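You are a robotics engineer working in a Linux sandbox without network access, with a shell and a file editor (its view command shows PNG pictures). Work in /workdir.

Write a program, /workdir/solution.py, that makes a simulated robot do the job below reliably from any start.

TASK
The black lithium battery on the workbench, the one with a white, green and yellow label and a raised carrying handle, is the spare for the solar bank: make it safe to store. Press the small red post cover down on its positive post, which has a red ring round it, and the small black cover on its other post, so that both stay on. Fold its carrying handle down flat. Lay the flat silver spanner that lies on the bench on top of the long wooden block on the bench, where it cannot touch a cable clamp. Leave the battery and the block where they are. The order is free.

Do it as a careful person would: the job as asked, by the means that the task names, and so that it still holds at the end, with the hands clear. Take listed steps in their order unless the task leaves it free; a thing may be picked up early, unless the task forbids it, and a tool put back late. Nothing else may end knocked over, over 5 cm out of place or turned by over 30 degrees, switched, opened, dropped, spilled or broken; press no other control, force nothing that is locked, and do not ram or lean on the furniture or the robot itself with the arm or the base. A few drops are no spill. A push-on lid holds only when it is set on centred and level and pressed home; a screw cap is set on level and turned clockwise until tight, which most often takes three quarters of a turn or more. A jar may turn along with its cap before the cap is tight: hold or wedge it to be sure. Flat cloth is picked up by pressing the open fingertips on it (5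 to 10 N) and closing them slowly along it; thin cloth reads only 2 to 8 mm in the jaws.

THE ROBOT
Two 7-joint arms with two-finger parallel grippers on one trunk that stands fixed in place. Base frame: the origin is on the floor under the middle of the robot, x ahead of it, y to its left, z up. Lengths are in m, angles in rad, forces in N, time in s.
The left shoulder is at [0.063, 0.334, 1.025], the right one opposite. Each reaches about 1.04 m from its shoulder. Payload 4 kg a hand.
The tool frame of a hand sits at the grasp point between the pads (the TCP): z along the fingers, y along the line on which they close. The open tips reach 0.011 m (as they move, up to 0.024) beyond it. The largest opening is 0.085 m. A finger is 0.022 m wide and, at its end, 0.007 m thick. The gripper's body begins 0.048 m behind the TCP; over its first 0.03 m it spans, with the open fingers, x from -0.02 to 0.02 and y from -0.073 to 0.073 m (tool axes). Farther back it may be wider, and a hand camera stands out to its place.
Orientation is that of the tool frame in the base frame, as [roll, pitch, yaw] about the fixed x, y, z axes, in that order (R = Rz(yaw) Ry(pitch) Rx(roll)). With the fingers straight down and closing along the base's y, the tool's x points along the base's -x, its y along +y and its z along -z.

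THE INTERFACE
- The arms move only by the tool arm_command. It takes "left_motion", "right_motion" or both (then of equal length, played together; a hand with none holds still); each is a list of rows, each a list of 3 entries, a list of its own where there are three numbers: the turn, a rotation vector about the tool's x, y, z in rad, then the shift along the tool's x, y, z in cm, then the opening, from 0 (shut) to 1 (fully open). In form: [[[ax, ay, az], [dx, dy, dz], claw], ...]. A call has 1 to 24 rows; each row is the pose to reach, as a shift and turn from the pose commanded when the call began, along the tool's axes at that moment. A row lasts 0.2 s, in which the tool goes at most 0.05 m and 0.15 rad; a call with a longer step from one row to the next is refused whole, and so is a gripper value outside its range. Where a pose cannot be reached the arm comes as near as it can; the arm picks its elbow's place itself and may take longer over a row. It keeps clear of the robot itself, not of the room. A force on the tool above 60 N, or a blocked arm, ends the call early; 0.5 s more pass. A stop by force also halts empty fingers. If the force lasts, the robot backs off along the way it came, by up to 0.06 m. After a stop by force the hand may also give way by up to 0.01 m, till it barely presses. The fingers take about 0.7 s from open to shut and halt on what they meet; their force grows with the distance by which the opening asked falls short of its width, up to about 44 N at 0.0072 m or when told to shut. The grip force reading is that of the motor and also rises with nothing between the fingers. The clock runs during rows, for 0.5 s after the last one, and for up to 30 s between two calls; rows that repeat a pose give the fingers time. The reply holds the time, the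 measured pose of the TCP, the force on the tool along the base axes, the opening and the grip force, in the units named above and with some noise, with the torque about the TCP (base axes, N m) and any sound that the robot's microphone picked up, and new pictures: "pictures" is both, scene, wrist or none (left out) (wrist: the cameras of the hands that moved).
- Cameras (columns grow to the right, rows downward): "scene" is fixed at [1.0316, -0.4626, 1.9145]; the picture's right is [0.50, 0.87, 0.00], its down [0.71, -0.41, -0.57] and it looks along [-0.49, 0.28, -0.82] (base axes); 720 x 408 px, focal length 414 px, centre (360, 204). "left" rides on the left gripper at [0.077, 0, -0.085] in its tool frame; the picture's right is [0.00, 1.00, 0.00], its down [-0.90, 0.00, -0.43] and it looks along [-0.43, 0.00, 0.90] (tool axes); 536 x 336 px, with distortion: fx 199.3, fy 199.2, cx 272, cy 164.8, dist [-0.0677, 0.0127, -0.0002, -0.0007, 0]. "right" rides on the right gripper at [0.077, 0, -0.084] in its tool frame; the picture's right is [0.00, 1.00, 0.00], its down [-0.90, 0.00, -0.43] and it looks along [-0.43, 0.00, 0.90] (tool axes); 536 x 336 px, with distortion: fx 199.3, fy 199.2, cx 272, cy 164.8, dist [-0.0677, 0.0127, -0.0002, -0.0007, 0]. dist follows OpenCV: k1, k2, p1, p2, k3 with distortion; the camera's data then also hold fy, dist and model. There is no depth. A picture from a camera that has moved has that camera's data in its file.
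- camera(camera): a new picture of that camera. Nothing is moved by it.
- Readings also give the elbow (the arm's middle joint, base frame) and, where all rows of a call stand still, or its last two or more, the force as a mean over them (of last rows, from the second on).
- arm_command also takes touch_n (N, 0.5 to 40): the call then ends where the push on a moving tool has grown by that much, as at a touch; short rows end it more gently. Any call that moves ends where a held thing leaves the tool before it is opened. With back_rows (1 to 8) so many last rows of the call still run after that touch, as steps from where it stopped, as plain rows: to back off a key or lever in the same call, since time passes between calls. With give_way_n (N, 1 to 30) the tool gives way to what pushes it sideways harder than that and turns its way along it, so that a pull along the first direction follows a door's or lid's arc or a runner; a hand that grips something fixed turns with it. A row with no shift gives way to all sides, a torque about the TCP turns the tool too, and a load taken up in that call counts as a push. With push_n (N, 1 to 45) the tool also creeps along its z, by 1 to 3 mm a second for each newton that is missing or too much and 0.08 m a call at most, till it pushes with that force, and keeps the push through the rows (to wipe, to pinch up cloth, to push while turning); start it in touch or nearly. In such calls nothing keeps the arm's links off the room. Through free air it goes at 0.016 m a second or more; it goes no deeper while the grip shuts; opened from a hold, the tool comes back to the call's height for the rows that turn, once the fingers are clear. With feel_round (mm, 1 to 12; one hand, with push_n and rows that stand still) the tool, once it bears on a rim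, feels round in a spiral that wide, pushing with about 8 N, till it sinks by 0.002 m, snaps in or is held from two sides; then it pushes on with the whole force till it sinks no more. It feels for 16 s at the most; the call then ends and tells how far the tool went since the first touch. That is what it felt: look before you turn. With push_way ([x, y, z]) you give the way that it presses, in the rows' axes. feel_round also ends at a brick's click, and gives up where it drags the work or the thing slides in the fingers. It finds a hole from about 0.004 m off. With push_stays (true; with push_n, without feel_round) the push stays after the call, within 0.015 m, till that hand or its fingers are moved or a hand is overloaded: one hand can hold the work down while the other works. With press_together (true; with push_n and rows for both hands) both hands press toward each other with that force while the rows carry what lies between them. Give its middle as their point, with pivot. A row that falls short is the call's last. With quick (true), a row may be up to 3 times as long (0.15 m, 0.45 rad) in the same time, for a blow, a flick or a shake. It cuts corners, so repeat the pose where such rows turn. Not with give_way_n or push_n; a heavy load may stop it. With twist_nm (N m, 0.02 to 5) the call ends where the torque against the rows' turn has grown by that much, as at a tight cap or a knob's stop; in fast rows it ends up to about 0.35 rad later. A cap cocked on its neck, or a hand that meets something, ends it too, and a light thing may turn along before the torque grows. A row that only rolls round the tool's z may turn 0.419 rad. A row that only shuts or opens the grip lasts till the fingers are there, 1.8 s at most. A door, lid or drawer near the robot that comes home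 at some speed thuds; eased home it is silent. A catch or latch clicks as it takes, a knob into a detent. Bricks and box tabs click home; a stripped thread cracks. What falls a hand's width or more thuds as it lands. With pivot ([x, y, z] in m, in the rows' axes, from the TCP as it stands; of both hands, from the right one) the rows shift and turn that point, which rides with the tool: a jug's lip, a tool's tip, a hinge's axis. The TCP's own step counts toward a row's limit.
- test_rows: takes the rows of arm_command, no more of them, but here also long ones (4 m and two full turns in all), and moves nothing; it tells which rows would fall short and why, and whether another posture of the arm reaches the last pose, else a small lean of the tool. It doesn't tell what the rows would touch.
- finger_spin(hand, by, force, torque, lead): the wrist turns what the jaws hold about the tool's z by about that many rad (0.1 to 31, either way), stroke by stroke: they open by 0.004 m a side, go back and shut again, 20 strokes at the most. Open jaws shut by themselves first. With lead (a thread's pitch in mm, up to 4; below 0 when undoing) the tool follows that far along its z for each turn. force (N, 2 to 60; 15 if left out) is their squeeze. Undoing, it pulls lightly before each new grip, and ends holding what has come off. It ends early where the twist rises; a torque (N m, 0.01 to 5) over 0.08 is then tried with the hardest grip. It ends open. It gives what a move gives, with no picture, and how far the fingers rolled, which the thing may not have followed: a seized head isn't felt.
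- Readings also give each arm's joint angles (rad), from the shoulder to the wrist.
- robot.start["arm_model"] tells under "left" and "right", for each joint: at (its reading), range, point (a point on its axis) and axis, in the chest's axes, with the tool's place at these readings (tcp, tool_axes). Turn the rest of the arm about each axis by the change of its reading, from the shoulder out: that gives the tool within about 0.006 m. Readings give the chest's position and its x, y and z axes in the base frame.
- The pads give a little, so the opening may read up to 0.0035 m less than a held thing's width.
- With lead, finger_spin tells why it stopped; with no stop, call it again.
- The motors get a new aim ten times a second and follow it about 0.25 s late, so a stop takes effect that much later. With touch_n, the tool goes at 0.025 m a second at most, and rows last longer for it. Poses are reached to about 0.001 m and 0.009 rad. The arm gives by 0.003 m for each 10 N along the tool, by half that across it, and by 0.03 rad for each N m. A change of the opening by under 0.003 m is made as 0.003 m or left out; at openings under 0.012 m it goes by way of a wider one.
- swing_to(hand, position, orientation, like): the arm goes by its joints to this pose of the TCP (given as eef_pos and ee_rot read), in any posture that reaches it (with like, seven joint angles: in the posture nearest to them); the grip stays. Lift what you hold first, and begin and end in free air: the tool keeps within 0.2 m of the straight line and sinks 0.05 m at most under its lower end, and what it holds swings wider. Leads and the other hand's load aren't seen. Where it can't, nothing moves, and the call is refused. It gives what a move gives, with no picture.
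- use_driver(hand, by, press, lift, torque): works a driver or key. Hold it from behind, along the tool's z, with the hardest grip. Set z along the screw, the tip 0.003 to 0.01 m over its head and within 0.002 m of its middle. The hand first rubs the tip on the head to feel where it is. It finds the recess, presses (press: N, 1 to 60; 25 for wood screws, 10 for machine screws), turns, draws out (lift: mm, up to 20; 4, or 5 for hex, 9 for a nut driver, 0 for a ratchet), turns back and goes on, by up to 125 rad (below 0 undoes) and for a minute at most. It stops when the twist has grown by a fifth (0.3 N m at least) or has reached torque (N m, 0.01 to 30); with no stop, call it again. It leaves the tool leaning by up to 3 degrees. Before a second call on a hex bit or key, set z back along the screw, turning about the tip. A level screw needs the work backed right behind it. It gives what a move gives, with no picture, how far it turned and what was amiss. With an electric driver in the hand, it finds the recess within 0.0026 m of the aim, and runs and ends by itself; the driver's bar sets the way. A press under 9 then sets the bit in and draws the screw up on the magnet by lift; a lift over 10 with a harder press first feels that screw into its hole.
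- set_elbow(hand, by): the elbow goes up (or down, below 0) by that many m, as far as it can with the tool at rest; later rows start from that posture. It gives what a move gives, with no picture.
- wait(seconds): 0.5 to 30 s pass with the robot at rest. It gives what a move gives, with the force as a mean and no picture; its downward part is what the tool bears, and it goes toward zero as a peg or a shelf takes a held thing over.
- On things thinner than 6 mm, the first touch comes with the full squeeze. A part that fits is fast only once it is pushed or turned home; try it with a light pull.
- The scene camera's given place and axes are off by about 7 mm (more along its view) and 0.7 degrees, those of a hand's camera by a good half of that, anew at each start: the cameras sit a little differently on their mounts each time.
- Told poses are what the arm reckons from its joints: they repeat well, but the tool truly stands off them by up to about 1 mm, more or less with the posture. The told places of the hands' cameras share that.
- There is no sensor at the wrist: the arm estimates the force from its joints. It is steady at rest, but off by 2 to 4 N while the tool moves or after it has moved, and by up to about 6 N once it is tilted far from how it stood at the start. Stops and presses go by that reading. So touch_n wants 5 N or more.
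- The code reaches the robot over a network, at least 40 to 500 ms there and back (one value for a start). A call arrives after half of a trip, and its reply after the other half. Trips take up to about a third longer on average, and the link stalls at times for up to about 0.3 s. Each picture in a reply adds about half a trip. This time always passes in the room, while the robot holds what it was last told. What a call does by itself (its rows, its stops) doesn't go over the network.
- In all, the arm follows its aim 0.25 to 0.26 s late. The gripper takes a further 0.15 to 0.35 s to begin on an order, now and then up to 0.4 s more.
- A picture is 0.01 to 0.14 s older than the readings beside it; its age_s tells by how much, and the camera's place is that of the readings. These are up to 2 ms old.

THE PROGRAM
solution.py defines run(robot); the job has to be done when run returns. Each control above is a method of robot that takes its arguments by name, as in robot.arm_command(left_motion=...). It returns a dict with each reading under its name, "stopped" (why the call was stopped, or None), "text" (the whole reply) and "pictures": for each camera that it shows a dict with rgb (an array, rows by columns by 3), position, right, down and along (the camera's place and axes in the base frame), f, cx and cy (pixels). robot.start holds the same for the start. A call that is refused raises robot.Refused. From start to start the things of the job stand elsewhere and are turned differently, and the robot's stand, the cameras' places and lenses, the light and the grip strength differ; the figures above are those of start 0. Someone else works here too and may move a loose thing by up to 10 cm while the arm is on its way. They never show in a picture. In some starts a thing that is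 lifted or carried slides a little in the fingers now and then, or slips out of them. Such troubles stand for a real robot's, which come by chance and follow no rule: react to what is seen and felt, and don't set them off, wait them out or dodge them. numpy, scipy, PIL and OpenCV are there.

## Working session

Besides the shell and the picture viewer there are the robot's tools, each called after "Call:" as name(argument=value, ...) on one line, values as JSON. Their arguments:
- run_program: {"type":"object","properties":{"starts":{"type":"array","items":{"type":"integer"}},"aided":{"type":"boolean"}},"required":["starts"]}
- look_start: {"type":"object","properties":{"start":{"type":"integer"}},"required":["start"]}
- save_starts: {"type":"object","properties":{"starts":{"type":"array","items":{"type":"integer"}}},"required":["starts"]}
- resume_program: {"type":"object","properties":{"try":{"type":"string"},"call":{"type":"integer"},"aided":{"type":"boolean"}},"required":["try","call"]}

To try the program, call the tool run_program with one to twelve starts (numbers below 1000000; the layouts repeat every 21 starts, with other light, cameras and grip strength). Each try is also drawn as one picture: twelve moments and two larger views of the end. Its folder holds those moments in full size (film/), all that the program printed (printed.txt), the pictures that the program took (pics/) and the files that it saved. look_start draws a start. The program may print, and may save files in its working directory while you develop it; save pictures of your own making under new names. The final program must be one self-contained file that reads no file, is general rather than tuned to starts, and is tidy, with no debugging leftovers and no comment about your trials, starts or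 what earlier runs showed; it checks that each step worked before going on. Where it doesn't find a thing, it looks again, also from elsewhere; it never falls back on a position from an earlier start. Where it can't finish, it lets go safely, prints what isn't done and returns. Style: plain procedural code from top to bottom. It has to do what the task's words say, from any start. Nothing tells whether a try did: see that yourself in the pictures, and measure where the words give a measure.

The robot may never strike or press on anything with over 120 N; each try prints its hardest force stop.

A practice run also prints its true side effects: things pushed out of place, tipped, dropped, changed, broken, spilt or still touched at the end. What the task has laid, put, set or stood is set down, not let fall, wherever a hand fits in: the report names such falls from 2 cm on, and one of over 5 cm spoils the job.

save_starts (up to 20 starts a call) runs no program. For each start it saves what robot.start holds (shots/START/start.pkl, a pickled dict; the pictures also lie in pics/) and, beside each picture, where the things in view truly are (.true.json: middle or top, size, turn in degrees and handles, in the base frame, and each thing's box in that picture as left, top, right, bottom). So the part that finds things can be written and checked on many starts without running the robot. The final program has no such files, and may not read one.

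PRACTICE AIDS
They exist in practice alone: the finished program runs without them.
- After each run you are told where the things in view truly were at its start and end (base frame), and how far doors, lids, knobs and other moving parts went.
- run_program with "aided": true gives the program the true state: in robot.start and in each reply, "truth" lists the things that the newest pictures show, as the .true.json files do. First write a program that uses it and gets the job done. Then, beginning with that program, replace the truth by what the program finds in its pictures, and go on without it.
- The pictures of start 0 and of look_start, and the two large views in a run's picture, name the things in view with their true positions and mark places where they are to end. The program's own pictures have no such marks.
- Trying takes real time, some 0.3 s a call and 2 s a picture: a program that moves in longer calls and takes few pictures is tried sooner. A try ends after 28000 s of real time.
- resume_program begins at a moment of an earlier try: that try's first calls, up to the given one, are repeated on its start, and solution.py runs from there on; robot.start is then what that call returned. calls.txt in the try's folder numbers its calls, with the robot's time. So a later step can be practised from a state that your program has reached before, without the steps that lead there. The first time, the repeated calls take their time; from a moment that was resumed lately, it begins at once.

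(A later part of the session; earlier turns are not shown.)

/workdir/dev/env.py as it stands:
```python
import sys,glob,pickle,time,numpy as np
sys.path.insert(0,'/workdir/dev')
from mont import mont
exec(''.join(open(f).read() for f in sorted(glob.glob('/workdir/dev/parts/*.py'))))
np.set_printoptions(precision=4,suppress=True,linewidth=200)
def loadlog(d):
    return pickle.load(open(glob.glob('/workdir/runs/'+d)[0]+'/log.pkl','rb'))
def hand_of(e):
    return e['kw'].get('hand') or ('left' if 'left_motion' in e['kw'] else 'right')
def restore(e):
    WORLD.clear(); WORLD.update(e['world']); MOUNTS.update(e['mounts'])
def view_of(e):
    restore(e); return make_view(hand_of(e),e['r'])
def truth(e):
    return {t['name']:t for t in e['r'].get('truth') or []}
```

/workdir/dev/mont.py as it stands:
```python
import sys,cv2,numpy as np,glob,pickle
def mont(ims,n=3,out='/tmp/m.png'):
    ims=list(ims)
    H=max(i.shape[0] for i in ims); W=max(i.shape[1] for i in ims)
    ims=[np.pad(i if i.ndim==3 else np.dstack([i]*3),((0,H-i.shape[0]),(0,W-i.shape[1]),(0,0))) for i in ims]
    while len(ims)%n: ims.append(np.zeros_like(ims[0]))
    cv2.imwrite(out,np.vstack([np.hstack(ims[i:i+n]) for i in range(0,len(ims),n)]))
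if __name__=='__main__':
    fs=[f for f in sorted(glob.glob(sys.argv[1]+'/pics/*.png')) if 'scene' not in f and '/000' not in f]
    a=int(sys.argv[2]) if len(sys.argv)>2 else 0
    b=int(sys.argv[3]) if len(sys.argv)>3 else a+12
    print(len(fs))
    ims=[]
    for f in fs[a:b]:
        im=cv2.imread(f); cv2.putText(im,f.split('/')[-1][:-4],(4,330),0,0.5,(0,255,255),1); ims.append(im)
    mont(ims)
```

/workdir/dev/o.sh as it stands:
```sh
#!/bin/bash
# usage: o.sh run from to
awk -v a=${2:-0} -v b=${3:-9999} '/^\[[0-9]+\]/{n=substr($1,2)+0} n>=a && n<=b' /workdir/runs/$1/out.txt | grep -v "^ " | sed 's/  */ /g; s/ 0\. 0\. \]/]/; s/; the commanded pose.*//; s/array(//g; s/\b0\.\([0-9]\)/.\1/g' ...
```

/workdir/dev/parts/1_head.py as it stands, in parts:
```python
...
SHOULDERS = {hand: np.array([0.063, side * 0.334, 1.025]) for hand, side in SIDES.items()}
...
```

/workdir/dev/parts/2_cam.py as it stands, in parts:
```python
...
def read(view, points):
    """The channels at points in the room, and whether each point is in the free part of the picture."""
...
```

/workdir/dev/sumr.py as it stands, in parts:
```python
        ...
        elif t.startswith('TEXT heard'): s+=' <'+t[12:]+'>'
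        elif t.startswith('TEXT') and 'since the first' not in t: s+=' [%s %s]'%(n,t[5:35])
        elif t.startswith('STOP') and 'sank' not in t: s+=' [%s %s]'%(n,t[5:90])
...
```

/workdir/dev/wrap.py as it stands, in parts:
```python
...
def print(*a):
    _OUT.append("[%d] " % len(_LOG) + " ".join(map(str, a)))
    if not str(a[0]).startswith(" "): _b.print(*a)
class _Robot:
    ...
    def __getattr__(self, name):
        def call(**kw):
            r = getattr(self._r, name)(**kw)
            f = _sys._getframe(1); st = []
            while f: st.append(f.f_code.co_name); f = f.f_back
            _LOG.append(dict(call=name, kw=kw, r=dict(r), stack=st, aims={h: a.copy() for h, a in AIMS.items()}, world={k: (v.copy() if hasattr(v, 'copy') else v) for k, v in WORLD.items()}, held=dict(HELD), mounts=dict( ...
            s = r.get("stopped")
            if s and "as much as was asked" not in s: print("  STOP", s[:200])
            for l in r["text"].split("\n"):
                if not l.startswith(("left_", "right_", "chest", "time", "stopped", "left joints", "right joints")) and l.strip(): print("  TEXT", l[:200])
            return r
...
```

Call:
run_program(starts=[49,50,51,52,53,54,55,56,57,58])

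```text
start 49: the program ran to its end; ended at 290 s after 148 calls; force stops 0; side effects: none; picture: runs/016_start49/film.png
truly, at the start (base frame, m): lithium battery middle [0.478, 0.1, 0.917], turned 178.0 degrees; handle of battery zero four two one middle [0.49, 0.099, 1.056], turned to 90.0 degrees (shut 0.0, open 92.0); spanner middle [0.438, -0.331, 0.823], turned 84.0 degrees; long wood block middle [0.465, -0.548, 0.839], turned 50.0 degrees; gauge button of battery zero four two one middle [0.427, 0.066, 1.012], slid to -0.0 (shut 0.0, open 0.002)
truly, at the end (base frame, m): lithium battery middle [0.478, 0.1, 0.917], turned 178.0 degrees; handle of battery zero four two one middle [0.53, 0.098, 1.016], turned to -0.0 degrees (shut 0.0, open 92.0); spanner middle [0.466, -0.545, 0.861], turned 50.0 degrees; long wood block middle [0.465, -0.548, 0.839], turned 50.0 degrees; gauge button of battery zero four two one middle [0.427, 0.066, 1.012], slid to -0.0 (shut 0.0, open 0.002); black post cover middle [0.427, 0.231, 1.008], turned -160.0 degrees; red post cover middle [0.418, -0.027, 1.008], turned -61.0 degrees
truly, parts that move: handle of battery zero four two one turns from 0 (shut) to 92 (open) degrees: 90 at the start, -0 to 90 on the way, -0 at the end; gauge button of battery zero four two one slides from 0 (shut) to 2 (open) mm: -0 at the start, -0 to -0 on the way, -0 at the end; multimeter dial turns from -50 (shut) to 50 (open) degrees: 0 at the start, 0 to 0 on the way, 0 at the end; wing nut of the left red link clamp turns from 0 (shut) to 180 (open) degrees: 0 at the start, 0 to 0 on the way, 0 at the end; wing nut of the left black link clamp turns from 0 (shut) to 180 (open) degrees: 0 at the start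, 0 to 0 on the way, 0 at the end; wing nut of the black inverter clamp turns from 0 (shut) to 180 (open) degrees: 0 at the start, 0 to 0 on the way, 0 at the end; wing nut of the right red link clamp turns from 0 (shut) to 180 (open) degrees: -0 at the start, -0 to -0 on the way, -0 at the end; wing nut of the right black link clamp turns from 0 (shut) to 180 (open) degrees: -0 at the start, -0 to -0 on the way, -0 at the end
Done.
calls 148 slips 0

start 50: the program ran to its end; ended at 339 s after 173 calls; force stops 0; side effects: none; picture: runs/016_start50/film.png
truly, at the start (base frame, m): lithium battery middle [0.507, 0.137, 0.917], turned -176.0 degrees; handle of battery zero four two one middle [0.519, 0.138, 1.056], turned to 90.0 degrees (shut 0.0, open 92.0); spanner middle [0.591, -0.311, 0.823], turned 108.0 degrees; long wood block middle [0.454, -0.507, 0.839], turned 67.0 degrees; gauge button of battery zero four two one middle [0.46, 0.097, 1.012], slid to -0.0 (shut 0.0, open 0.002)
truly, at the end (base frame, m): lithium battery middle [0.507, 0.137, 0.917], turned -176.0 degrees; handle of battery zero four two one middle [0.559, 0.141, 1.016], turned to -0.0 degrees (shut 0.0, open 92.0); spanner middle [0.453, -0.508, 0.861], turned 67.0 degrees; long wood block middle [0.454, -0.507, 0.839], turned 67.0 degrees; gauge button of battery zero four two one middle [0.46, 0.097, 1.012], slid to -0.0 (shut 0.0, open 0.002); red post cover middle [0.461, 0.004, 1.008], turned -90.0 degrees; black post cover middle [0.441, 0.261, 1.008], turned -120.0 degrees
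truly, parts that move: handle of battery zero four two one turns from 0 (shut) to 92 (open) degrees: 90 at the start, -0 to 90 on the way, -0 at the end; gauge button of battery zero four two one slides from 0 (shut) to 2 (open) mm: -0 at the start, -0 to -0 on the way, -0 at the end; multimeter dial turns from -50 (shut) to 50 (open) degrees: 0 at the start, 0 to 0 on the way, 0 at the end; wing nut of the left red link clamp turns from 0 (shut) to 180 (open) degrees: 0 at the start, 0 to 0 on the way, 0 at the end; wing nut of the left black link clamp turns from 0 (shut) to 180 (open) degrees: 0 at the start, 0 to 0 on the way, 0 at the end; wing nut of the black inverter clamp turns from 0 (shut) to 180 (open) degrees: 0 at the start, 0 to 0 on the way, 0 at the end; wing nut of the right red link clamp turns from 0 (shut) to 180 (open) degrees: -0 at the start, -0 to -0 on the way, -0 at the end; wing nut of the right black link clamp turns from 0 (shut) to 180 (open) degrees: -0 at the start, -0 to -0 on the way, -0 at the end
Done.
calls 173 slips 0

start 51: the program ran to its end; ended at 376 s after 170 calls; force stops 0; side effects: none; picture: runs/016_start51/film.png
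truly, at the start (base frame, m): lithium battery middle [0.499, 0.316, 0.917], turned 166.0 degrees; handle of battery zero four two one middle [0.511, 0.313, 1.056], turned to 90.0 degrees (shut 0.0, open 92.0); spanner middle [0.443, -0.134, 0.823], turned 147.0 degrees; long wood block middle [0.56, -0.438, 0.839], turned 98.0 degrees; gauge button of battery zero four two one middle [0.442, 0.293, 1.012], slid to -0.0 (shut 0.0, open 0.002); red post cover middle [0.54, -0.02, 0.832], turned -90.0 degrees
truly, at the end (base frame, m): lithium battery middle [0.499, 0.316, 0.917], turned 166.0 degrees; handle of battery zero four two one middle [0.549, 0.303, 1.016], turned to -0.0 degrees (shut 0.0, open 92.0); spanner middle [0.559, -0.437, 0.861], turned 98.0 degrees; long wood block middle [0.56, -0.438, 0.839], turned 98.0 degrees; gauge button of battery zero four two one middle [0.442, 0.293, 1.012], slid to -0.0 (shut 0.0, open 0.002); red post cover middle [0.413, 0.205, 1.008], turned -71.0 degrees; black post cover middle [0.477, 0.455, 1.008], turned -121.0 degrees
truly, parts that move: handle of battery zero four two one turns from 0 (shut) to 92 (open) degrees: 90 at the start, -0 to 90 on the way, -0 at the end; gauge button of battery zero four two one slides from 0 (shut) to 2 (open) mm: -0 at the start, -0 to -0 on the way, -0 at the end; wing nut of the left red link clamp turns from 0 (shut) to 180 (open) degrees: 0 at the start, 0 to 0 on the way, 0 at the end; multimeter dial turns from -50 (shut) to 50 (open) degrees: 0 at the start, 0 to 0 on the way, 0 at the end; wing nut of the left black link clamp turns from 0 (shut) to 180 (open) degrees: 0 at the start, 0 to 0 on the way, 0 at the end; wing nut of the black inverter clamp turns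 from 0 (shut) to 180 (open) degrees: 0 at the start, 0 to 0 on the way, 0 at the end; right bench drawer slides from 0 (shut) to 360 (open) mm: 0 at the start, 0 to 0 on the way, 0 at the end; wing nut of the right red link clamp turns from 0 (shut) to 180 (open) degrees: -0 at the start, -0 to -0 on the way, -0 at the end
Done.
calls 170 slips 0

start 52: the program ran to its end; ended at 310 s after 147 calls; force stops 0; side effects: none; picture: runs/016_start52/film.png
truly, at the start (base frame, m): lithium battery middle [0.499, 0.102, 0.917], turned -176.0 degrees; handle of battery zero four two one middle [0.511, 0.102, 1.056], turned to 90.0 degrees (shut 0.0, open 92.0); spanner middle [0.568, -0.372, 0.823], turned -18.0 degrees; long wood block middle [0.548, -0.529, 0.839], turned 19.0 degrees; gauge button of battery zero four two one middle [0.451, 0.063, 1.012], slid to -0.0 (shut 0.0, open 0.002)
truly, at the end (base frame, m): lithium battery middle [0.499, 0.102, 0.917], turned -176.0 degrees; handle of battery zero four two one middle [0.551, 0.105, 1.016], turned to -0.0 degrees (shut 0.0, open 92.0); spanner middle [0.549, -0.527, 0.861], turned 20.0 degrees; long wood block middle [0.548, -0.529, 0.839], turned 19.0 degrees; gauge button of battery zero four two one middle [0.451, 0.063, 1.012], slid to -0.0 (shut 0.0, open 0.002); black post cover middle [0.435, 0.227, 1.008], turned -179.0 degrees; red post cover middle [0.451, -0.03, 1.008], turned -61.0 degrees
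truly, parts that move: handle of battery zero four two one turns from 0 (shut) to 92 (open) degrees: 90 at the start, -0 to 90 on the way, -0 at the end; gauge button of battery zero four two one slides from 0 (shut) to 2 (open) mm: -0 at the start, -0 to -0 on the way, -0 at the end; multimeter dial turns from -50 (shut) to 50 (open) degrees: 0 at the start, 0 to 0 on the way, 0 at the end; wing nut of the left red link clamp turns from 0 (shut) to 180 (open) degrees: 0 at the start, 0 to 0 on the way, 0 at the end; wing nut of the left black link clamp turns from 0 (shut) to 180 (open) degrees: 0 at the start, 0 to 0 on the way, 0 at the end; wing nut of the black inverter clamp turns from 0 (shut) to 180 (open) degrees: 0 at the start, 0 to 0 on the way, 0 at the end; wing nut of the right red link clamp turns from 0 (shut) to 180 (open) degrees: -0 at the start, -0 to -0 on the way, -0 at the end; wing nut of the right black link clamp turns from 0 (shut) to 180 (open) degrees: -0 at the start, -0 to -0 on the way, -0 at the end
Done.
calls 147 slips 0

start 53: the program ran to its end; ended at 427 s after 208 calls; force stops 0; side effects: lithium red cover tipped; lithium red cover on the floor; lithium red cover was dropped, not set down; picture: runs/016_start53/film.png
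truly, at the start (base frame, m): lithium battery middle [0.59, 0.013, 0.917], turned 161.0 degrees; handle of battery zero four two one middle [0.601, 0.009, 1.056], turned to 90.0 degrees (shut 0.0, open 92.0); spanner middle [0.711, -0.311, 0.823], turned -88.0 degrees; long wood block middle [0.541, -0.4, 0.839], turned -101.0 degrees; gauge button of battery zero four two one middle [0.531, -0.005, 1.012], slid to -0.0 (shut 0.0, open 0.002)
truly, at the end (base frame, m): lithium battery middle [0.59, 0.013, 0.917], turned 161.0 degrees; handle of battery zero four two one middle [0.639, -0.004, 1.016], turned to -0.0 degrees (shut 0.0, open 92.0); spanner middle [0.541, -0.4, 0.861], turned -102.0 degrees; long wood block middle [0.541, -0.4, 0.839], turned -101.0 degrees; gauge button of battery zero four two one middle [0.531, -0.005, 1.012], slid to -0.0 (shut 0.0, open 0.002); black post cover middle [0.579, 0.153, 1.008], turned -110.0 degrees
truly, parts that move: handle of battery zero four two one turns from 0 (shut) to 92 (open) degrees: 90 at the start, -0 to 90 on the way, -0 at the end; gauge button of battery zero four two one slides from 0 (shut) to 2 (open) mm: -0 at the start, -0 to -0 on the way, -0 at the end; wing nut of the left red link clamp turns from 0 (shut) to 180 (open) degrees: 0 at the start, 0 to 0 on the way, 0 at the end; multimeter dial turns from -50 (shut) to 50 (open) degrees: 0 at the start, 0 to 0 on the way, 0 at the end; wing nut of the left black link clamp turns from 0 (shut) to 180 (open) degrees: 0 at the start, 0 to 0 on the way, 0 at the end; wing nut of the black inverter clamp turns from 0 (shut) to 180 (open) degrees: 0 at the start, 0 to 0 on the way, 0 at the end; wing nut of the right red link clamp turns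 from 0 (shut) to 180 (open) degrees: -0 at the start, -0 to -0 on the way, -0 at the end; wing nut of the right black link clamp turns from 0 (shut) to 180 (open) degrees: -0 at the start, -0 to -0 on the way, -0 at the end
Not done: the red cover is not on its post.
calls 208 slips 0

start 54: the program ran to its end; ended at 393 s after 171 calls; force stops 0; side effects: none; picture: runs/016_start54/film.png
truly, at the start (base frame, m): lithium battery middle [0.364, 0.03, 0.917], turned -180.0 degrees; handle of battery zero four two one middle [0.376, 0.03, 1.056], turned to 90.0 degrees (shut 0.0, open 92.0); spanner middle [0.502, -0.529, 0.823], turned -111.0 degrees; long wood block middle [0.344, -0.653, 0.839], turned -60.0 degrees; gauge button of battery zero four two one middle [0.314, -0.006, 1.012], slid to -0.0 (shut 0.0, open 0.002); red post cover middle [0.44, -0.32, 0.832], turned -90.0 degrees
truly, at the end (base frame, m): lithium battery middle [0.364, 0.03, 0.917], turned -180.0 degrees; handle of battery zero four two one middle [0.416, 0.03, 1.016], turned to -0.0 degrees (shut 0.0, open 92.0); spanner middle [0.344, -0.653, 0.861], turned -60.0 degrees; long wood block middle [0.344, -0.653, 0.839], turned -60.0 degrees; gauge button of battery zero four two one middle [0.314, -0.006, 1.012], slid to -0.0 (shut 0.0, open 0.002); red post cover middle [0.308, -0.099, 1.008], turned -27.0 degrees; black post cover middle [0.308, 0.159, 1.008], turned 165.0 degrees
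truly, parts that move: handle of battery zero four two one turns from 0 (shut) to 92 (open) degrees: 90 at the start, -0 to 90 on the way, -0 at the end; gauge button of battery zero four two one slides from 0 (shut) to 2 (open) mm: -0 at the start, -0 to -0 on the way, -0 at the end; wing nut of the black inverter clamp turns from 0 (shut) to 180 (open) degrees: 0 at the start, 0 to 0 on the way, 0 at the end; multimeter dial turns from -50 (shut) to 50 (open) degrees: 0 at the start, 0 to 0 on the way, 0 at the end; wing nut of the left red link clamp turns from 0 (shut) to 180 (open) degrees: 0 at the start, 0 to 0 on the way, 0 at the end; wing nut of the left black link clamp turns from 0 (shut) to 180 (open) degrees: 0 at the start, 0 to 0 on the way, 0 at the end; wing nut of the right red link clamp turns from 0 (shut) to 180 (open) degrees: -0 at the start, -0 to -0 on the way, -0 at the end; wing nut of the right black link clamp turns from 0 (shut) to 180 (open) degrees: -0 at the start, -0 to -0 on the way, -0 at the end
Done.
calls 171 slips 0

start 55: the program ran to its end; ended at 316 s after 155 calls; force stops 0; side effects: none; picture: runs/016_start55/film.png
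truly, at the start (base frame, m): lithium battery middle [0.517, 0.071, 0.917], turned -170.0 degrees; handle of battery zero four two one middle [0.529, 0.073, 1.056], turned to 90.0 degrees (shut 0.0, open 92.0); spanner middle [0.5, -0.235, 0.823], turned -118.0 degrees; long wood block middle [0.547, -0.565, 0.839], turned -96.0 degrees; gauge button of battery zero four two one middle [0.474, 0.027, 1.012], slid to -0.0 (shut 0.0, open 0.002)
truly, at the end (base frame, m): lithium battery middle [0.517, 0.071, 0.917], turned -170.0 degrees; handle of battery zero four two one middle [0.568, 0.08, 1.016], turned to -0.0 degrees (shut 0.0, open 92.0); spanner middle [0.547, -0.566, 0.861], turned 84.0 degrees; long wood block middle [0.547, -0.565, 0.839], turned -96.0 degrees; black post cover middle [0.439, 0.188, 1.008], turned -122.0 degrees; gauge button of battery zero four two one middle [0.474, 0.027, 1.012], slid to -0.0 (shut 0.0, open 0.002); red post cover middle [0.485, -0.066, 1.008], turned -72.0 degrees
truly, parts that move: handle of battery zero four two one turns from 0 (shut) to 92 (open) degrees: 90 at the start, -0 to 90 on the way, -0 at the end; gauge button of battery zero four two one slides from 0 (shut) to 2 (open) mm: -0 at the start, -0 to -0 on the way, -0 at the end; wing nut of the left red link clamp turns from 0 (shut) to 180 (open) degrees: 0 at the start, 0 to 0 on the way, 0 at the end; multimeter dial turns from -50 (shut) to 50 (open) degrees: 0 at the start, 0 to 0 on the way, 0 at the end; wing nut of the left black link clamp turns from 0 (shut) to 180 (open) degrees: 0 at the start, 0 to 0 on the way, 0 at the end; wing nut of the black inverter clamp turns from 0 (shut) to 180 (open) degrees: 0 at the start, 0 to 0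 on the way, 0 at the end; wing nut of the right red link clamp turns from 0 (shut) to 180 (open) degrees: -0 at the start, -0 to -0 on the way, -0 at the end; wing nut of the right black link clamp turns from 0 (shut) to 180 (open) degrees: -0 at the start, -0 to -0 on the way, -0 at the end
Done.
calls 155 slips 0

start 56: the program ran to its end; ended at 392 s after 201 calls; force stops 0; side effects: none; picture: runs/016_start56/film.png
truly, at the start (base frame, m): lithium battery middle [0.481, 0.087, 0.917], turned -157.0 degrees; handle of battery zero four two one middle [0.492, 0.092, 1.056], turned to 90.0 degrees (shut 0.0, open 92.0); spanner middle [0.519, -0.466, 0.823], turned 3.0 degrees; long wood block middle [0.485, -0.646, 0.839], turned 91.0 degrees; gauge button of battery zero four two one middle [0.45, 0.034, 1.012], slid to -0.0 (shut 0.0, open 0.002)
truly, at the end (base frame, m): lithium battery middle [0.481, 0.087, 0.917], turned -157.0 degrees; handle of battery zero four two one middle [0.529, 0.107, 1.016], turned to -0.0 degrees (shut 0.0, open 92.0); spanner middle [0.498, -0.519, 0.823], turned -3.0 degrees; long wood block middle [0.485, -0.646, 0.839], turned 91.0 degrees; black post cover middle [0.378, 0.183, 1.008], turned -142.0 degrees; gauge button of battery zero four two one middle [0.45, 0.034, 1.012], slid to -0.0 (shut 0.0, open 0.002); red post cover middle [0.481, -0.054, 1.008], turned -70.0 degrees
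truly, parts that move: handle of battery zero four two one turns from 0 (shut) to 92 (open) degrees: 90 at the start, -0 to 90 on the way, -0 at the end; gauge button of battery zero four two one slides from 0 (shut) to 2 (open) mm: -0 at the start, -0 to -0 on the way, -0 at the end; multimeter dial turns from -50 (shut) to 50 (open) degrees: 0 at the start, 0 to 0 on the way, 0 at the end; wing nut of the left red link clamp turns from 0 (shut) to 180 (open) degrees: 0 at the start, 0 to 0 on the way, 0 at the end; wing nut of the left black link clamp turns from 0 (shut) to 180 (open) degrees: 0 at the start, 0 to 0 on the way, 0 at the end; wing nut of the black inverter clamp turns from 0 (shut) to 180 (open) degrees: 0 at the start, 0 to 0 on the way, 0 at the end; wing nut of the right red link clamp turns from 0 (shut) to 180 (open) degrees: -0 at the start, -0 to -0 on the way, -0 at the end; wing nut of the right black link clamp turns from 0 (shut) to 180 (open) degrees: -0 at the start, -0 to -0 on the way, -0 at the end
Not done: the spanner is not on the block.
calls 201 slips 0

start 57: the program ran to its end; ended at 298 s after 147 calls; force stops 0; side effects: none; picture: runs/016_start57/film.png
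truly, at the start (base frame, m): lithium battery middle [0.56, 0.1, 0.917], turned 180.0 degrees; handle of battery zero four two one middle [0.572, 0.1, 1.056], turned to 90.0 degrees (shut 0.0, open 92.0); spanner middle [0.521, -0.278, 0.823], turned -87.0 degrees; long wood block middle [0.618, -0.543, 0.839], turned 9.0 degrees; gauge button of battery zero four two one middle [0.51, 0.064, 1.012], slid to -0.0 (shut 0.0, open 0.002)
truly, at the end (base frame, m): lithium battery middle [0.56, 0.1, 0.917], turned 180.0 degrees; handle of battery zero four two one middle [0.612, 0.1, 1.016], turned to -0.0 degrees (shut 0.0, open 92.0); spanner middle [0.616, -0.541, 0.861], turned -171.0 degrees; long wood block middle [0.618, -0.543, 0.839], turned 9.0 degrees; gauge button of battery zero four two one middle [0.51, 0.064, 1.012], slid to -0.0 (shut 0.0, open 0.002); black post cover middle [0.504, 0.229, 1.008], turned -112.0 degrees; red post cover middle [0.504, -0.029, 1.008], turned -81.0 degrees
truly, parts that move: handle of battery zero four two one turns from 0 (shut) to 92 (open) degrees: 90 at the start, -0 to 90 on the way, -0 at the end; gauge button of battery zero four two one slides from 0 (shut) to 2 (open) mm: -0 at the start, -0 to -0 on the way, -0 at the end; wing nut of the left red link clamp turns from 0 (shut) to 180 (open) degrees: 0 at the start, 0 to 0 on the way, 0 at the end; multimeter dial turns from -50 (shut) to 50 (open) degrees: 0 at the start, 0 to 0 on the way, 0 at the end; wing nut of the left black link clamp turns from 0 (shut) to 180 (open) degrees: 0 at the start, 0 to 0 on the way, 0 at the end; wing nut of the black inverter clamp turns from 0 (shut) to 180 (open) degrees: 0 at the start, 0 to 0 on the way, 0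 at the end; wing nut of the right red link clamp turns from 0 (shut) to 180 (open) degrees: -0 at the start, -0 to -0 on the way, -0 at the end; right bench drawer slides from 0 (shut) to 360 (open) mm: 0 at the start, 0 to 0 on the way, 0 at the end
Done.
calls 147 slips 0

start 58: the program ran to its end; ended at 340 s after 147 calls; force stops 0; side effects: none; picture: runs/016_start58/film.png
truly, at the start (base frame, m): lithium battery middle [0.56, 0.15, 0.917], turned 180.0 degrees; handle of battery zero four two one middle [0.572, 0.15, 1.056], turned to 90.0 degrees (shut 0.0, open 92.0); spanner middle [0.502, -0.21, 0.823], turned -144.0 degrees; long wood block middle [0.604, -0.537, 0.839], turned -10.0 degrees; gauge button of battery zero four two one middle [0.51, 0.114, 1.012], slid to -0.0 (shut 0.0, open 0.002)
truly, at the end (base frame, m): lithium battery middle [0.56, 0.15, 0.917], turned 180.0 degrees; handle of battery zero four two one middle [0.612, 0.15, 1.016], turned to -0.0 degrees (shut 0.0, open 92.0); spanner middle [0.603, -0.536, 0.861], turned 170.0 degrees; long wood block middle [0.604, -0.537, 0.839], turned -10.0 degrees; gauge button of battery zero four two one middle [0.51, 0.114, 1.012], slid to -0.0 (shut 0.0, open 0.002); red post cover middle [0.504, 0.021, 1.008], turned -72.0 degrees; black post cover middle [0.504, 0.279, 1.008], turned -112.0 degrees
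truly, parts that move: handle of battery zero four two one turns from 0 (shut) to 92 (open) degrees: 90 at the start, -0 to 90 on the way, -0 at the end; gauge button of battery zero four two one slides from 0 (shut) to 2 (open) mm: -0 at the start, -0 to -0 on the way, -0 at the end; wing nut of the left red link clamp turns from 0 (shut) to 180 (open) degrees: 0 at the start, 0 to 0 on the way, 0 at the end; multimeter dial turns from -50 (shut) to 50 (open) degrees: 0 at the start, 0 to 0 on the way, 0 at the end; wing nut of the left black link clamp turns from 0 (shut) to 180 (open) degrees: 0 at the start, 0 to 0 on the way, 0 at the end; wing nut of the black inverter clamp turns from 0 (shut) to 180 (open) degrees: 0 at the start, 0 to 0 on the way, 0 at the end; wing nut of the right red link clamp turns from 0 (shut) to 180 (open) degrees: -0 at the start, -0 to -0 on the way, -0 at the end; right bench drawer slides from 0 (shut) to 360 (open) mm: 0 at the start, 0 to 0 on the way, 0 at the end
Done.
calls 147 slips 0
```

```bash
cd /workdir; python3 dev/sumr.py '016*'; dev/o.sh 016_start53 108 150 | grep -v "cover " | head -20; echo; dev/o.sh 016_start56 27 120 | grep -v "cover \|spanner .0\|blk" | head -30
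```

```text
49: Pg down-1 e1 P h-0.5 Pg t1 <snap> top-0.3 Pg t1 <snap> top-0.3 e1 Done.(148)
50: P Pg down-6 e1 P h-0.9 Pg t1 <snap> top-0.1 Pg t4 <snap> top-0.0 e1 Done.(173)
51: P Pg down-4 e1 P h-0.2 Pg t1 <snap> top-0.6 Pg t1 <snap> top-0.2 e1 Done.(170)
52: Pg down-0 e2 P h-0.2 Pg t1 <snap> top-0.8 Pg t1 <snap> top-0.3 e2 Done.(147)
53: [1 head pan, tilt: [-0.143, 0.808] [2 head pan, tilt: [-0.143, 0.808] [3 head pan, tilt: [-0.143, 0.808] [4 head pan, tilt: [-0.143, 0.808] [5 head pan, tilt: [-0.143, 0.808] [6 head pan, tilt: [-0.143, 0.808] [7 head pan, tilt: [-0.143, 0.808] [8 head pan, tilt: [-0.143, 0.808] [9 head pan, tilt: [-0.143, 0.808] [10 head pan, tilt: [-0.143, 0.808] [11 head pan, tilt: [-0.143, 0.808] [12 head pan, tilt: [-0.143, 0.808] [13 head pan, tilt: [-0.143, 0.808] [14 head pan, tilt: [-0.143, 0.808] [15 head pan, tilt: [-0.143, 0.808] [16 head pan, tilt: [-0.143, 0.808] [17 head pan, tilt: [-0.143, 
54: Pg down-0 e1 P h-0.4 P c52 Pg t2 <snap> top-0.3 Pg t18 f1 <snap> <pop> <snap> top-0.4 e1 Done.(171)
55: Pg down-1 e0 P h-0.1 Pg t1 <snap> top-0.2 Pg t18 f1 <snap> top-0.2 e0 Done.(155)
56: P P P P P P P P P P P h0.2 Pg t17 f6 <snap> top-0.4 Pg t1 <snap> top-0.4 Not done: the spanner is not on the block.(201)
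57: Pg down3 e2 P h-1.2 Pg t1 <snap> top0.3 Pg t1 <snap> top-0.3 e2 Done.(147)
58: Pg down-1 e0 P h0.2 Pg t1 <snap> top-0.2 Pg t1 <snap> top-0.3 e0 Done.(147)
[108] TEXT head pan, tilt: [-.143, .808]
[108] close [ .6398 -.2189 0.] .97
[109] TEXT head pan, tilt: [-.143, .808]
[110] TEXT head pan, tilt: [-.143, .808]
[110] ways -.19 [.99 .88 .66 .86 .86 .86 .67 .88 .88]
[110] close [ .6403 -.2197 0.] 1.03
[111] TEXT head pan, tilt: [-.143, .808]
[112] TEXT head pan, tilt: [-.143, .808]
[112] touch True .8210 [ .0008 0. -.0068]
[113] TEXT head pan, tilt: [-.143, .808]
[114] TEXT head pan, tilt: [-.143, .808]
[114] grip [.0002 0. .0189]
[115] TEXT head pan, tilt: [-.143, .808]
[116] TEXT head pan, tilt: [-.143, .808]
[117] TEXT right hand out of reach, approached as far as the arm can: row 8 (row 8: joint 6 at its end (1 is at the shoulder); short by .007 m and .05
[117] TEXT head pan, tilt: [-.143, .808]
[118] TEXT head pan, tilt: [-.143, .808]
[118] battery close [-.8 -.7 0. ] .38
[119] TEXT right hand out of reach, approached as far as the arm can: row 2 (row 2: joint 6 at its end (1 is at the shoulder); short by .004 m and .14
[119] TEXT head pan, tilt: [-.143, .808]

[27] bench .8179
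[27] battery [.4801 .0867 3.5521] .74 .46
[27] battery [.3014 .1339 3.0803] .55 .05
[27] battery [.3039 .0573 3.0401] .54 .05
[27] block [ .4841 -.6458 1.5838] [.77 .6 .46]
[27] spanner 0 [ .5196 -.4664 .059 ] [.9 .82 .74 .71 .64 .61]
[27] plan -.28 ['right', [ .52, -.47, .84, .06, 0. ]), [ .48, -.65, .88, -1.56, 0. ])]
[31] spanner 0 [ .5176 -.4664 .0615] [.92 .83 .57 .6 .92 .83]
[33] spanner 0 [ .5172 -.4664 .0612] [.86 .79 .86 .79 .5 .4 ]
[36] touch True .8199 [ .0004 -.0009 .0019]
[49] spanner 0 [ .4976 -.5192 6.2252] [.84 .93 .66 .63 .93 .84]
[49] plan -1.78 ['right', [ .5 , -.52, .84, -.06, 0. ]), [ .48, -.65, .88, -1.56, 0. ])]
[53] spanner 0 [ .496 -.5192 6.2269] [.84 .92 .92 .84 .84 .92]
[55] spanner 0 [ .4955 -.5191 6.227 ] [.84 .92 .56 .84 .84 .92]
[57] touch True .8522 [ .0003 -0. .0342]
[57] plan -1.78 ['right', [ .5 , -.52, .84, -.06, 0. ]), [ .48, -.65, .88, -1.56, 0. ])]
[61] spanner 0 [ .4955 -.5191 6.2264] [.84 .92 .55 .84 .84 .92]
[63] spanner 0 [ .4954 -.519 6.2268] [.83 .92 .56 .83 .83 .92]
[65] touch True .8521 [.0004 .0002 .0341]
[65] plan -1.77 ['right', [ .5 , -.52, .84, -.06, 0. ]), [ .48, -.65, .88, -1.56, 0. ])]
[69] spanner 0 [ .4955 -.5191 6.2254] [.83 .92 .55 .83 .83 .92]
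[71] spanner 0 [ .4954 -.5191 6.2266] [.83 .92 .56 .83 .83 .92]
[73] touch True .8522 [ .0002 -.0004 .0342]
[73] plan -1.78 ['right', [ .5 , -.52, .84, -.06, 0. ]), [ .48, -.65, .88, -1.56, 0. ])]
[77] spanner 0 [ .4954 -.5191 -.0561] [.84 .92 .92 .84 .84 .92]
[79] spanner 0 [ .4953 -.5191 -.0557] [.84 .92 .92 .84 .84 .92]
[82] touch True .8521 [ .0005 -0. .0341]
[82] plan -1.78 ['right', [ .5 , -.52, .84, -.06, 0. ]), [ .48, -.65, .88, -1.56, 0. ])]
[86] spanner 0 [ .4956 -.5192 6.2277] [.84 .92 .92 .84 .84 .92]
[88] spanner 0 [ .4953 -.5191 6.2264] [.83 .92 .56 .83 .83 .92]
```

```bash
cd /workdir && sed -i 's/"right joints"))/"right joints", "head pan"))/' dev/wrap.py && sed -i "s/elif t.startswith('TEXT') and/elif t.startswith('TEXT') and 'head pan' not in t and/" dev/sumr.py && grep -v "head pan" runs/016_start53/out.txt | awk '/^\[[0-9]+\]/{n=substr($1,2)+0} n>=95 && n<=135' | grep -v "cover " | cut -c1-330; cat > /tmp/a.py <<'E'
exec(open("/workdir/dev/env.py").read())
D=loadlog('016_start53'); L=D['log']
print(D['start'].keys(), D['start']['pictures'].keys(), D['start']['chest position'])
for i in range(112,130):
    e=L[i]; h=hand_of(e); r=e['r']
    print(i,e['stack'][2:4],np.round(r[h+'_eef_pos'],3),np.round(r[h+'_ee_rot'],2),np.round(r[h+'_joint angles'],2),r[h+'_opening'])
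E
python3 /tmp/a.py
```

```text
[100]   top -0.0004 [-0.7, -0.2, 4.6]
[101]   plan -0.78 ['right', array([ 0.64, -0.22,  0.85, -0.7 , -0.3 ]), array([ 0.5 , -0.09,  1.03,  0.52, -0.3 ])]
[108]   close [ 0.6398 -0.2189  0.      0.      0.    ] 0.97
[110]   ways -0.19 [0.99 0.88 0.66 0.86 0.86 0.86 0.67 0.88 0.88]
[110]   close [ 0.6403 -0.2197  0.      0.      0.    ] 1.03
[112]   touch True 0.8210 [ 0.0008  0.     -0.0068  0.      0.    ]
[114]   grip [0.0002 0.     0.0189]
[117]   TEXT right hand out of reach, approached as far as the arm can: row 8 (row 8: joint 6 at its end (1 is at the shoulder); short by 0.007 m and 0.052 rad)
[118]   battery close [-0.8 -0.7  0. ] 0.38
[119]   TEXT right hand out of reach, approached as far as the arm can: row 2 (row 2: joint 6 at its end (1 is at the shoulder); short by 0.004 m and 0.14 rad)
[121]   first touch [ 0.0624 -0.0521  0.0141  0.      0.    ] [-0.1, 0.3, 0.2]
[122]   TEXT the right tool went since the first touch: [-0.0007, 0.0053, -0.003]
[122]   felt [ 0.0618 -0.0469  0.0112  0.      0.    ] [-6.2, 0.4, 8.0]
[123]   pressed [ 0.0638 -0.0484  0.0093  0.      0.    ] [0.8, -0.7, 1.1]
[125]   TEXT right hand out of reach, approached as far as the arm can: row 1 (row 1: joint 6 at its end (1 is at the shoulder); short by 0.004 m and 0.017 rad)
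[128]   TEXT heard: thud, thud, thud
[129]   TEXT right hand out of reach, approached as far as the arm can: row 2 (row 2: joint 6 at its end (1 is at the shoulder); short by 0.012 m and 0.017 rad)
dict_keys(['stopped', 'text', 'time_s', 'left_eef_pos', 'left_ee_rot', 'left_ft_force', 'left_wrist_torque', 'left_opening', 'left_finger_force', 'left_joint angles', 'left_elbow', 'right_eef_pos', 'right_ee_rot', 'right_ft_force', 'right_wrist_torque', 'right_opening', 'right_finger_force', 'right_joint angles', 'right_elbow', 'chest position', 'chest axes', 'head pan, tilt', 'pictures', 'arm_model']) dict_keys(['scene', 'right', 'left']) [0.0001, -0.0, 1.0249]
112 ['pick_up', 'cover_post'] [ 0.644 -0.223  0.851] [ 3.13  0.3  -0.69] [-0.07  1.06 -0.42  0.85  0.14  1.48 -0.9 ] 0.0512
113 ['set_claw', 'pick_up'] [ 0.644 -0.223  0.851] [ 3.13  0.3  -0.69] [-0.07  1.06 -0.42  0.85  0.14  1.48 -0.9 ] 0.0252
114 ['look', 'pick_up'] [ 0.644 -0.223  0.851] [ 3.13  0.3  -0.69] [-0.07  1.06 -0.42  0.85  0.14  1.48 -0.9 ] 0.0252
115 ['move', '<genexpr>'] [ 0.624 -0.226  1.059] [-3.14  0.3  -0.7 ] [-0.01  0.92 -0.4   0.45  0.07  1.99 -0.94] 0.0252
116 ['move', '<genexpr>'] [ 0.562 -0.141  1.076] [-3.13  0.29  0.  ] [ 0.29  0.83 -0.06  0.53 -0.06  2.04 -0.35] 0.0252
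117 ['look', 'fit_on_post'] [ 0.562 -0.141  1.075] [-3.14  0.29  0.  ] [ 0.29  0.83 -0.06  0.53 -0.06  2.04 -0.36] 0.0252
118 ['move', 'fit_on_post'] [ 0.561 -0.14   1.078] [-3.13  0.28  0.13] [ 0.33  0.83  0.02  0.53 -0.09  2.05 -0.21] 0.0252
119 ['look', 'fit_on_post'] [ 0.561 -0.14   1.077] [-3.13  0.28  0.13] [ 0.33  0.83  0.02  0.53 -0.09  2.05 -0.21] 0.0252
120 ['fit_on_post', 'cover_post'] [ 0.561 -0.14   1.041] [-3.13  0.28  0.13] [ 0.33  0.81  0.02  0.69 -0.08  1.92 -0.2 ] 0.0252
121 ['fit_on_post', 'cover_post'] [ 0.561 -0.135  1.038] [-3.13  0.28  0.14] [ 0.34  0.81  0.02  0.69 -0.08  1.91 -0.21] 0.0235
122 ['fit_on_post', 'cover_post'] [ 0.563 -0.136  1.036] [-3.12  0.27  0.13] [ 0.33  0.81  0.02  0.7  -0.08  1.89 -0.2 ] 0.0235
123 ['move', '<genexpr>'] [ 0.563 -0.136  1.058] [3.14 0.3  0.5 ] [ 0.41  0.87  0.08  0.52 -0.01  2.05  0.15] 0.0235
124 ['move', '<genexpr>'] [ 0.576 -0.155  1.058] [-3.14  0.29  0.52] [ 0.38  0.87  0.13  0.51 -0.04  2.05  0.23] 0.0235
125 ['move', 'travel'] [ 0.586 -0.164  1.037] [-3.14  0.3   0.53] [ 0.37  0.89  0.13  0.53 -0.03  2.    0.25] 0.0235
126 ['put_back', 'cover_post'] [ 0.585 -0.164  1.037] [-3.14  0.3   0.53] [ 0.37  0.9   0.13  0.53 -0.03  2.01  0.25] 0.0235
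127 ['set_claw', 'let_go'] [ 0.586 -0.164  1.037] [-3.14  0.3   0.53] [ 0.37  0.9   0.13  0.53 -0.03  2.01  0.25] 0.038
128 ['move', 'let_go'] [ 0.583 -0.164  1.052] [3.14 0.29 0.52] [ 0.37  0.89  0.13  0.49 -0.03  2.05  0.24] 0.038
129 ['move', '<genexpr>'] [ 0.496 -0.235  1.129] [-3.14 -0.4   0.01] [ 0.5   0.03  0.22  1.64  0.11  1.08 -0.31] 0.038
```

```bash
cd /workdir && dev/o.sh 016_start54 120 170 | grep -v "cover \|spanner\|blk" | head -20; cat > /tmp/a.py <<'E'
exec(open("/workdir/dev/env.py").read())
import os
D=loadlog('016_start54'); L=D['log']
for i,e in enumerate(L):
    if 'fit_on_post' in e['stack'] and i>135:
        h=hand_of(e); r=e['r']
        print(i,e['stack'][1:4],np.round(r[h+'_eef_pos'],4),np.round(r[h+'_ft_force'],0),r[h+'_opening'],[l for l in r['text'].split('\n') if 'heard' in l], e['aims'][h][3:])
def bend(hand,tcp,z):
    w=tcp-0.31*z-SHOULDERS[hand]; d=np.linalg.norm(w); hh=np.linalg.norm(w[:2])
    e=np.arctan2(w[2],hh)-np.arccos(min((d*d+0.314**2-0.421**2)/(2*d*0.314),1))
    return np.arccos(np.r_[np.cos(e)*w[:2]/hh,np.sin(e)]@z)
R=[]
for d in sorted(glob.glob('/workdir/runs/01[456]_*')):
    for e in loadlog(os.path.basename(d))['log'][:260]:
        h=hand_of(e); r=e['r']
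        z=Rotation.from_euler('xyz',r[h+'_ee_rot']).as_matrix()[:,2]
        R.append((r[h+'_joint angles'][5],bend(h,np.array(r[h+'_eef_pos']),z),abs(r[h+'_joint angles'][6]),abs(r[h+'_joint angles'][4]),[s for s in e['stack'] if s in ('survey','look_round','pick_up','fit_on_post','fold_handle','park','set_down','_run','run')][0],d[-7:]))
A=np.array([x[:4] for x in R]); m=A[:,1]>1.7
print('diff',np.percentile(A[m,0]-A[m,1],[0,5,50,95,99,100]),'j7',np.percentile(A[:,2],[95,99,100]),'j5',np.percentile(A[:,3],[95,99,100]))
import collections
C=collections.defaultdict(list)
for x in R:
    if x[5]!='start53': C[x[4]].append(x[0])
print({k:round(max(v),2) for k,v in C.items()})
E
python3 /tmp/a.py
```

```text
[120] top -.0003 [1.4, -1.8, 1.9]
[121] plan -.14 ['right', [ .44, -.32, .85, 0. , 0. ]), [ .31, -.1 , 1.03, .7 , 0. ])]
[128] close [ .4401 -.3215 0.] .87
[130] ways -.19 [.88 .51 .51 .45 .55 .55 .43 .43 .51]
[130] close [ .4408 -.3212 0.] .92
[135] touch True .8205 [-0. .0005 -.0112]
[137] grip [.0004 0. .0157]
[141] battery close [-.3 -.4 0. ] .48
[147] first touch [.0005 .0007 .0175] [.6, -1.8, 2.3]
[148] STOP stopped in row 4 (right hand): it sank and bears again, or is held from two sides
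[148] TEXT the right tool went since the first touch: [.0002, .0005, -.0037]
[148] felt [.0009 .0019 .0014] [.0, .9, .8]
[149] TEXT heard: snap
[149] pressed [ .0009 .0022 -.0004] [1.1, .0, 1.4]
[151] TEXT heard: pop
[156] TEXT heard: snap
[156] top -.0004 [-.1, -3.1, 2.7]
[166] ends .038 [[.08, -.001], [-.081, -.001]]
138 ['follow', 'move', '<genexpr>'] [ 0.4401 -0.3207  1.0207] [ 0. -2.  1.] 0.0257 [] [0. 0.]
139 ['follow', 'move', '<genexpr>'] [ 0.3084 -0.1005  1.0862] [-1. -3. -0.] 0.0248 [] [0. 0.]
140 ['stay', 'look', 'fit_on_post'] [ 0.3086 -0.1006  1.086 ] [-1. -3. -0.] 0.0248 [] [0.6981 0.    ]
141 ['follow', 'move', 'fit_on_post'] [ 0.3083 -0.102   1.049 ] [-0. -2.  3.] 0.0248 [] [0.6981 0.    ]
142 ['centre', 'fit_on_post', 'cover_post'] [ 0.3089 -0.1002  1.0492] [ 0. -3.  1.] 0.0248 [] [0.6981 0.    ]
143 ['centre', 'fit_on_post', 'cover_post'] [ 0.3074 -0.1011  1.0493] [ 0. -3.  1.] 0.0248 [] [0.6981 0.    ]
144 ['centre', 'fit_on_post', 'cover_post'] [ 0.3084 -0.1006  1.0493] [ 0. -2.  1.] 0.0248 [] [0.6981 0.    ]
145 ['stay', 'look', 'fit_on_post'] [ 0.3083 -0.1007  1.0493] [ 0. -2.  1.] 0.0248 [] [0.6981 0.    ]
146 ['rise', 'fit_on_post', 'cover_post'] [ 0.3086 -0.1004  1.0417] [ 1. -2.  2.] 0.0248 [] [0.6981 0.    ]
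147 ['stay', 'fit_on_post', 'cover_post'] [ 0.309  -0.0992  1.0256] [0. 1. 1.] 0.0236 [] [0.6981 0.    ]
148 ['rise', 'fit_on_post', 'cover_post'] [ 0.309  -0.0989  1.0238] [1. 0. 1.] 0.0236 ['heard: snap'] [0.6981 0.    ]
149 ['rise', 'fit_on_post', 'cover_post'] [ 0.309  -0.099   1.0238] [ 1.  1. -5.] 0.0236 [] [0.6981 0.    ]
150 ['stay', 'set_claw', 'let_go'] [ 0.309  -0.0992  1.0259] [ 0. -2.  0.] 0.0381 ['heard: pop'] [0.6981 0.    ]
151 ['follow', 'move', 'let_go'] [ 0.3094 -0.0999  1.064 ] [ 1. -0. -1.] 0.0381 [] [0.6981 0.    ]
152 ['stay', 'look', 'fit_on_post'] [ 0.3089 -0.0993  1.0641] [ 1. -1. -1.] 0.0381 [] [0.6981 0.    ]
153 ['stay', 'set_claw', 'press_home'] [ 0.3089 -0.0993  1.0641] [ 1. -1. -1.] 0.0 [] [0.6981 0.    ]
154 ['follow', 'move', 'press_home'] [ 0.3085 -0.1009  1.0663] [ 0. -0. -1.] 0.0 [] [0.6981 0.    ]
155 ['follow', 'move', 'press_home'] [ 0.3081 -0.101   1.044 ] [-0. -3.  3.] 0.0 ['heard: snap'] [0.6981 0.    ]
156 ['follow', 'move', 'press_home'] [ 0.3092 -0.101   1.0656] [-1. -1. -1.] 0.0 [] [0.6981 0.    ]
diff [-0.0177  0.0049  0.0378  0.086   0.0875  0.0893] j7 [1.588  2.4687 3.061 ] j5 [0.7778 1.8193 2.866 ]
{'_run': 2.06, 'survey': 1.99, 'park': 1.99, 'fold_handle': 1.97, 'pick_up': 1.9, 'fit_on_post': 1.89, 'set_down': 2.06, 'look_round': 1.76, 'run': 1.82}
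```

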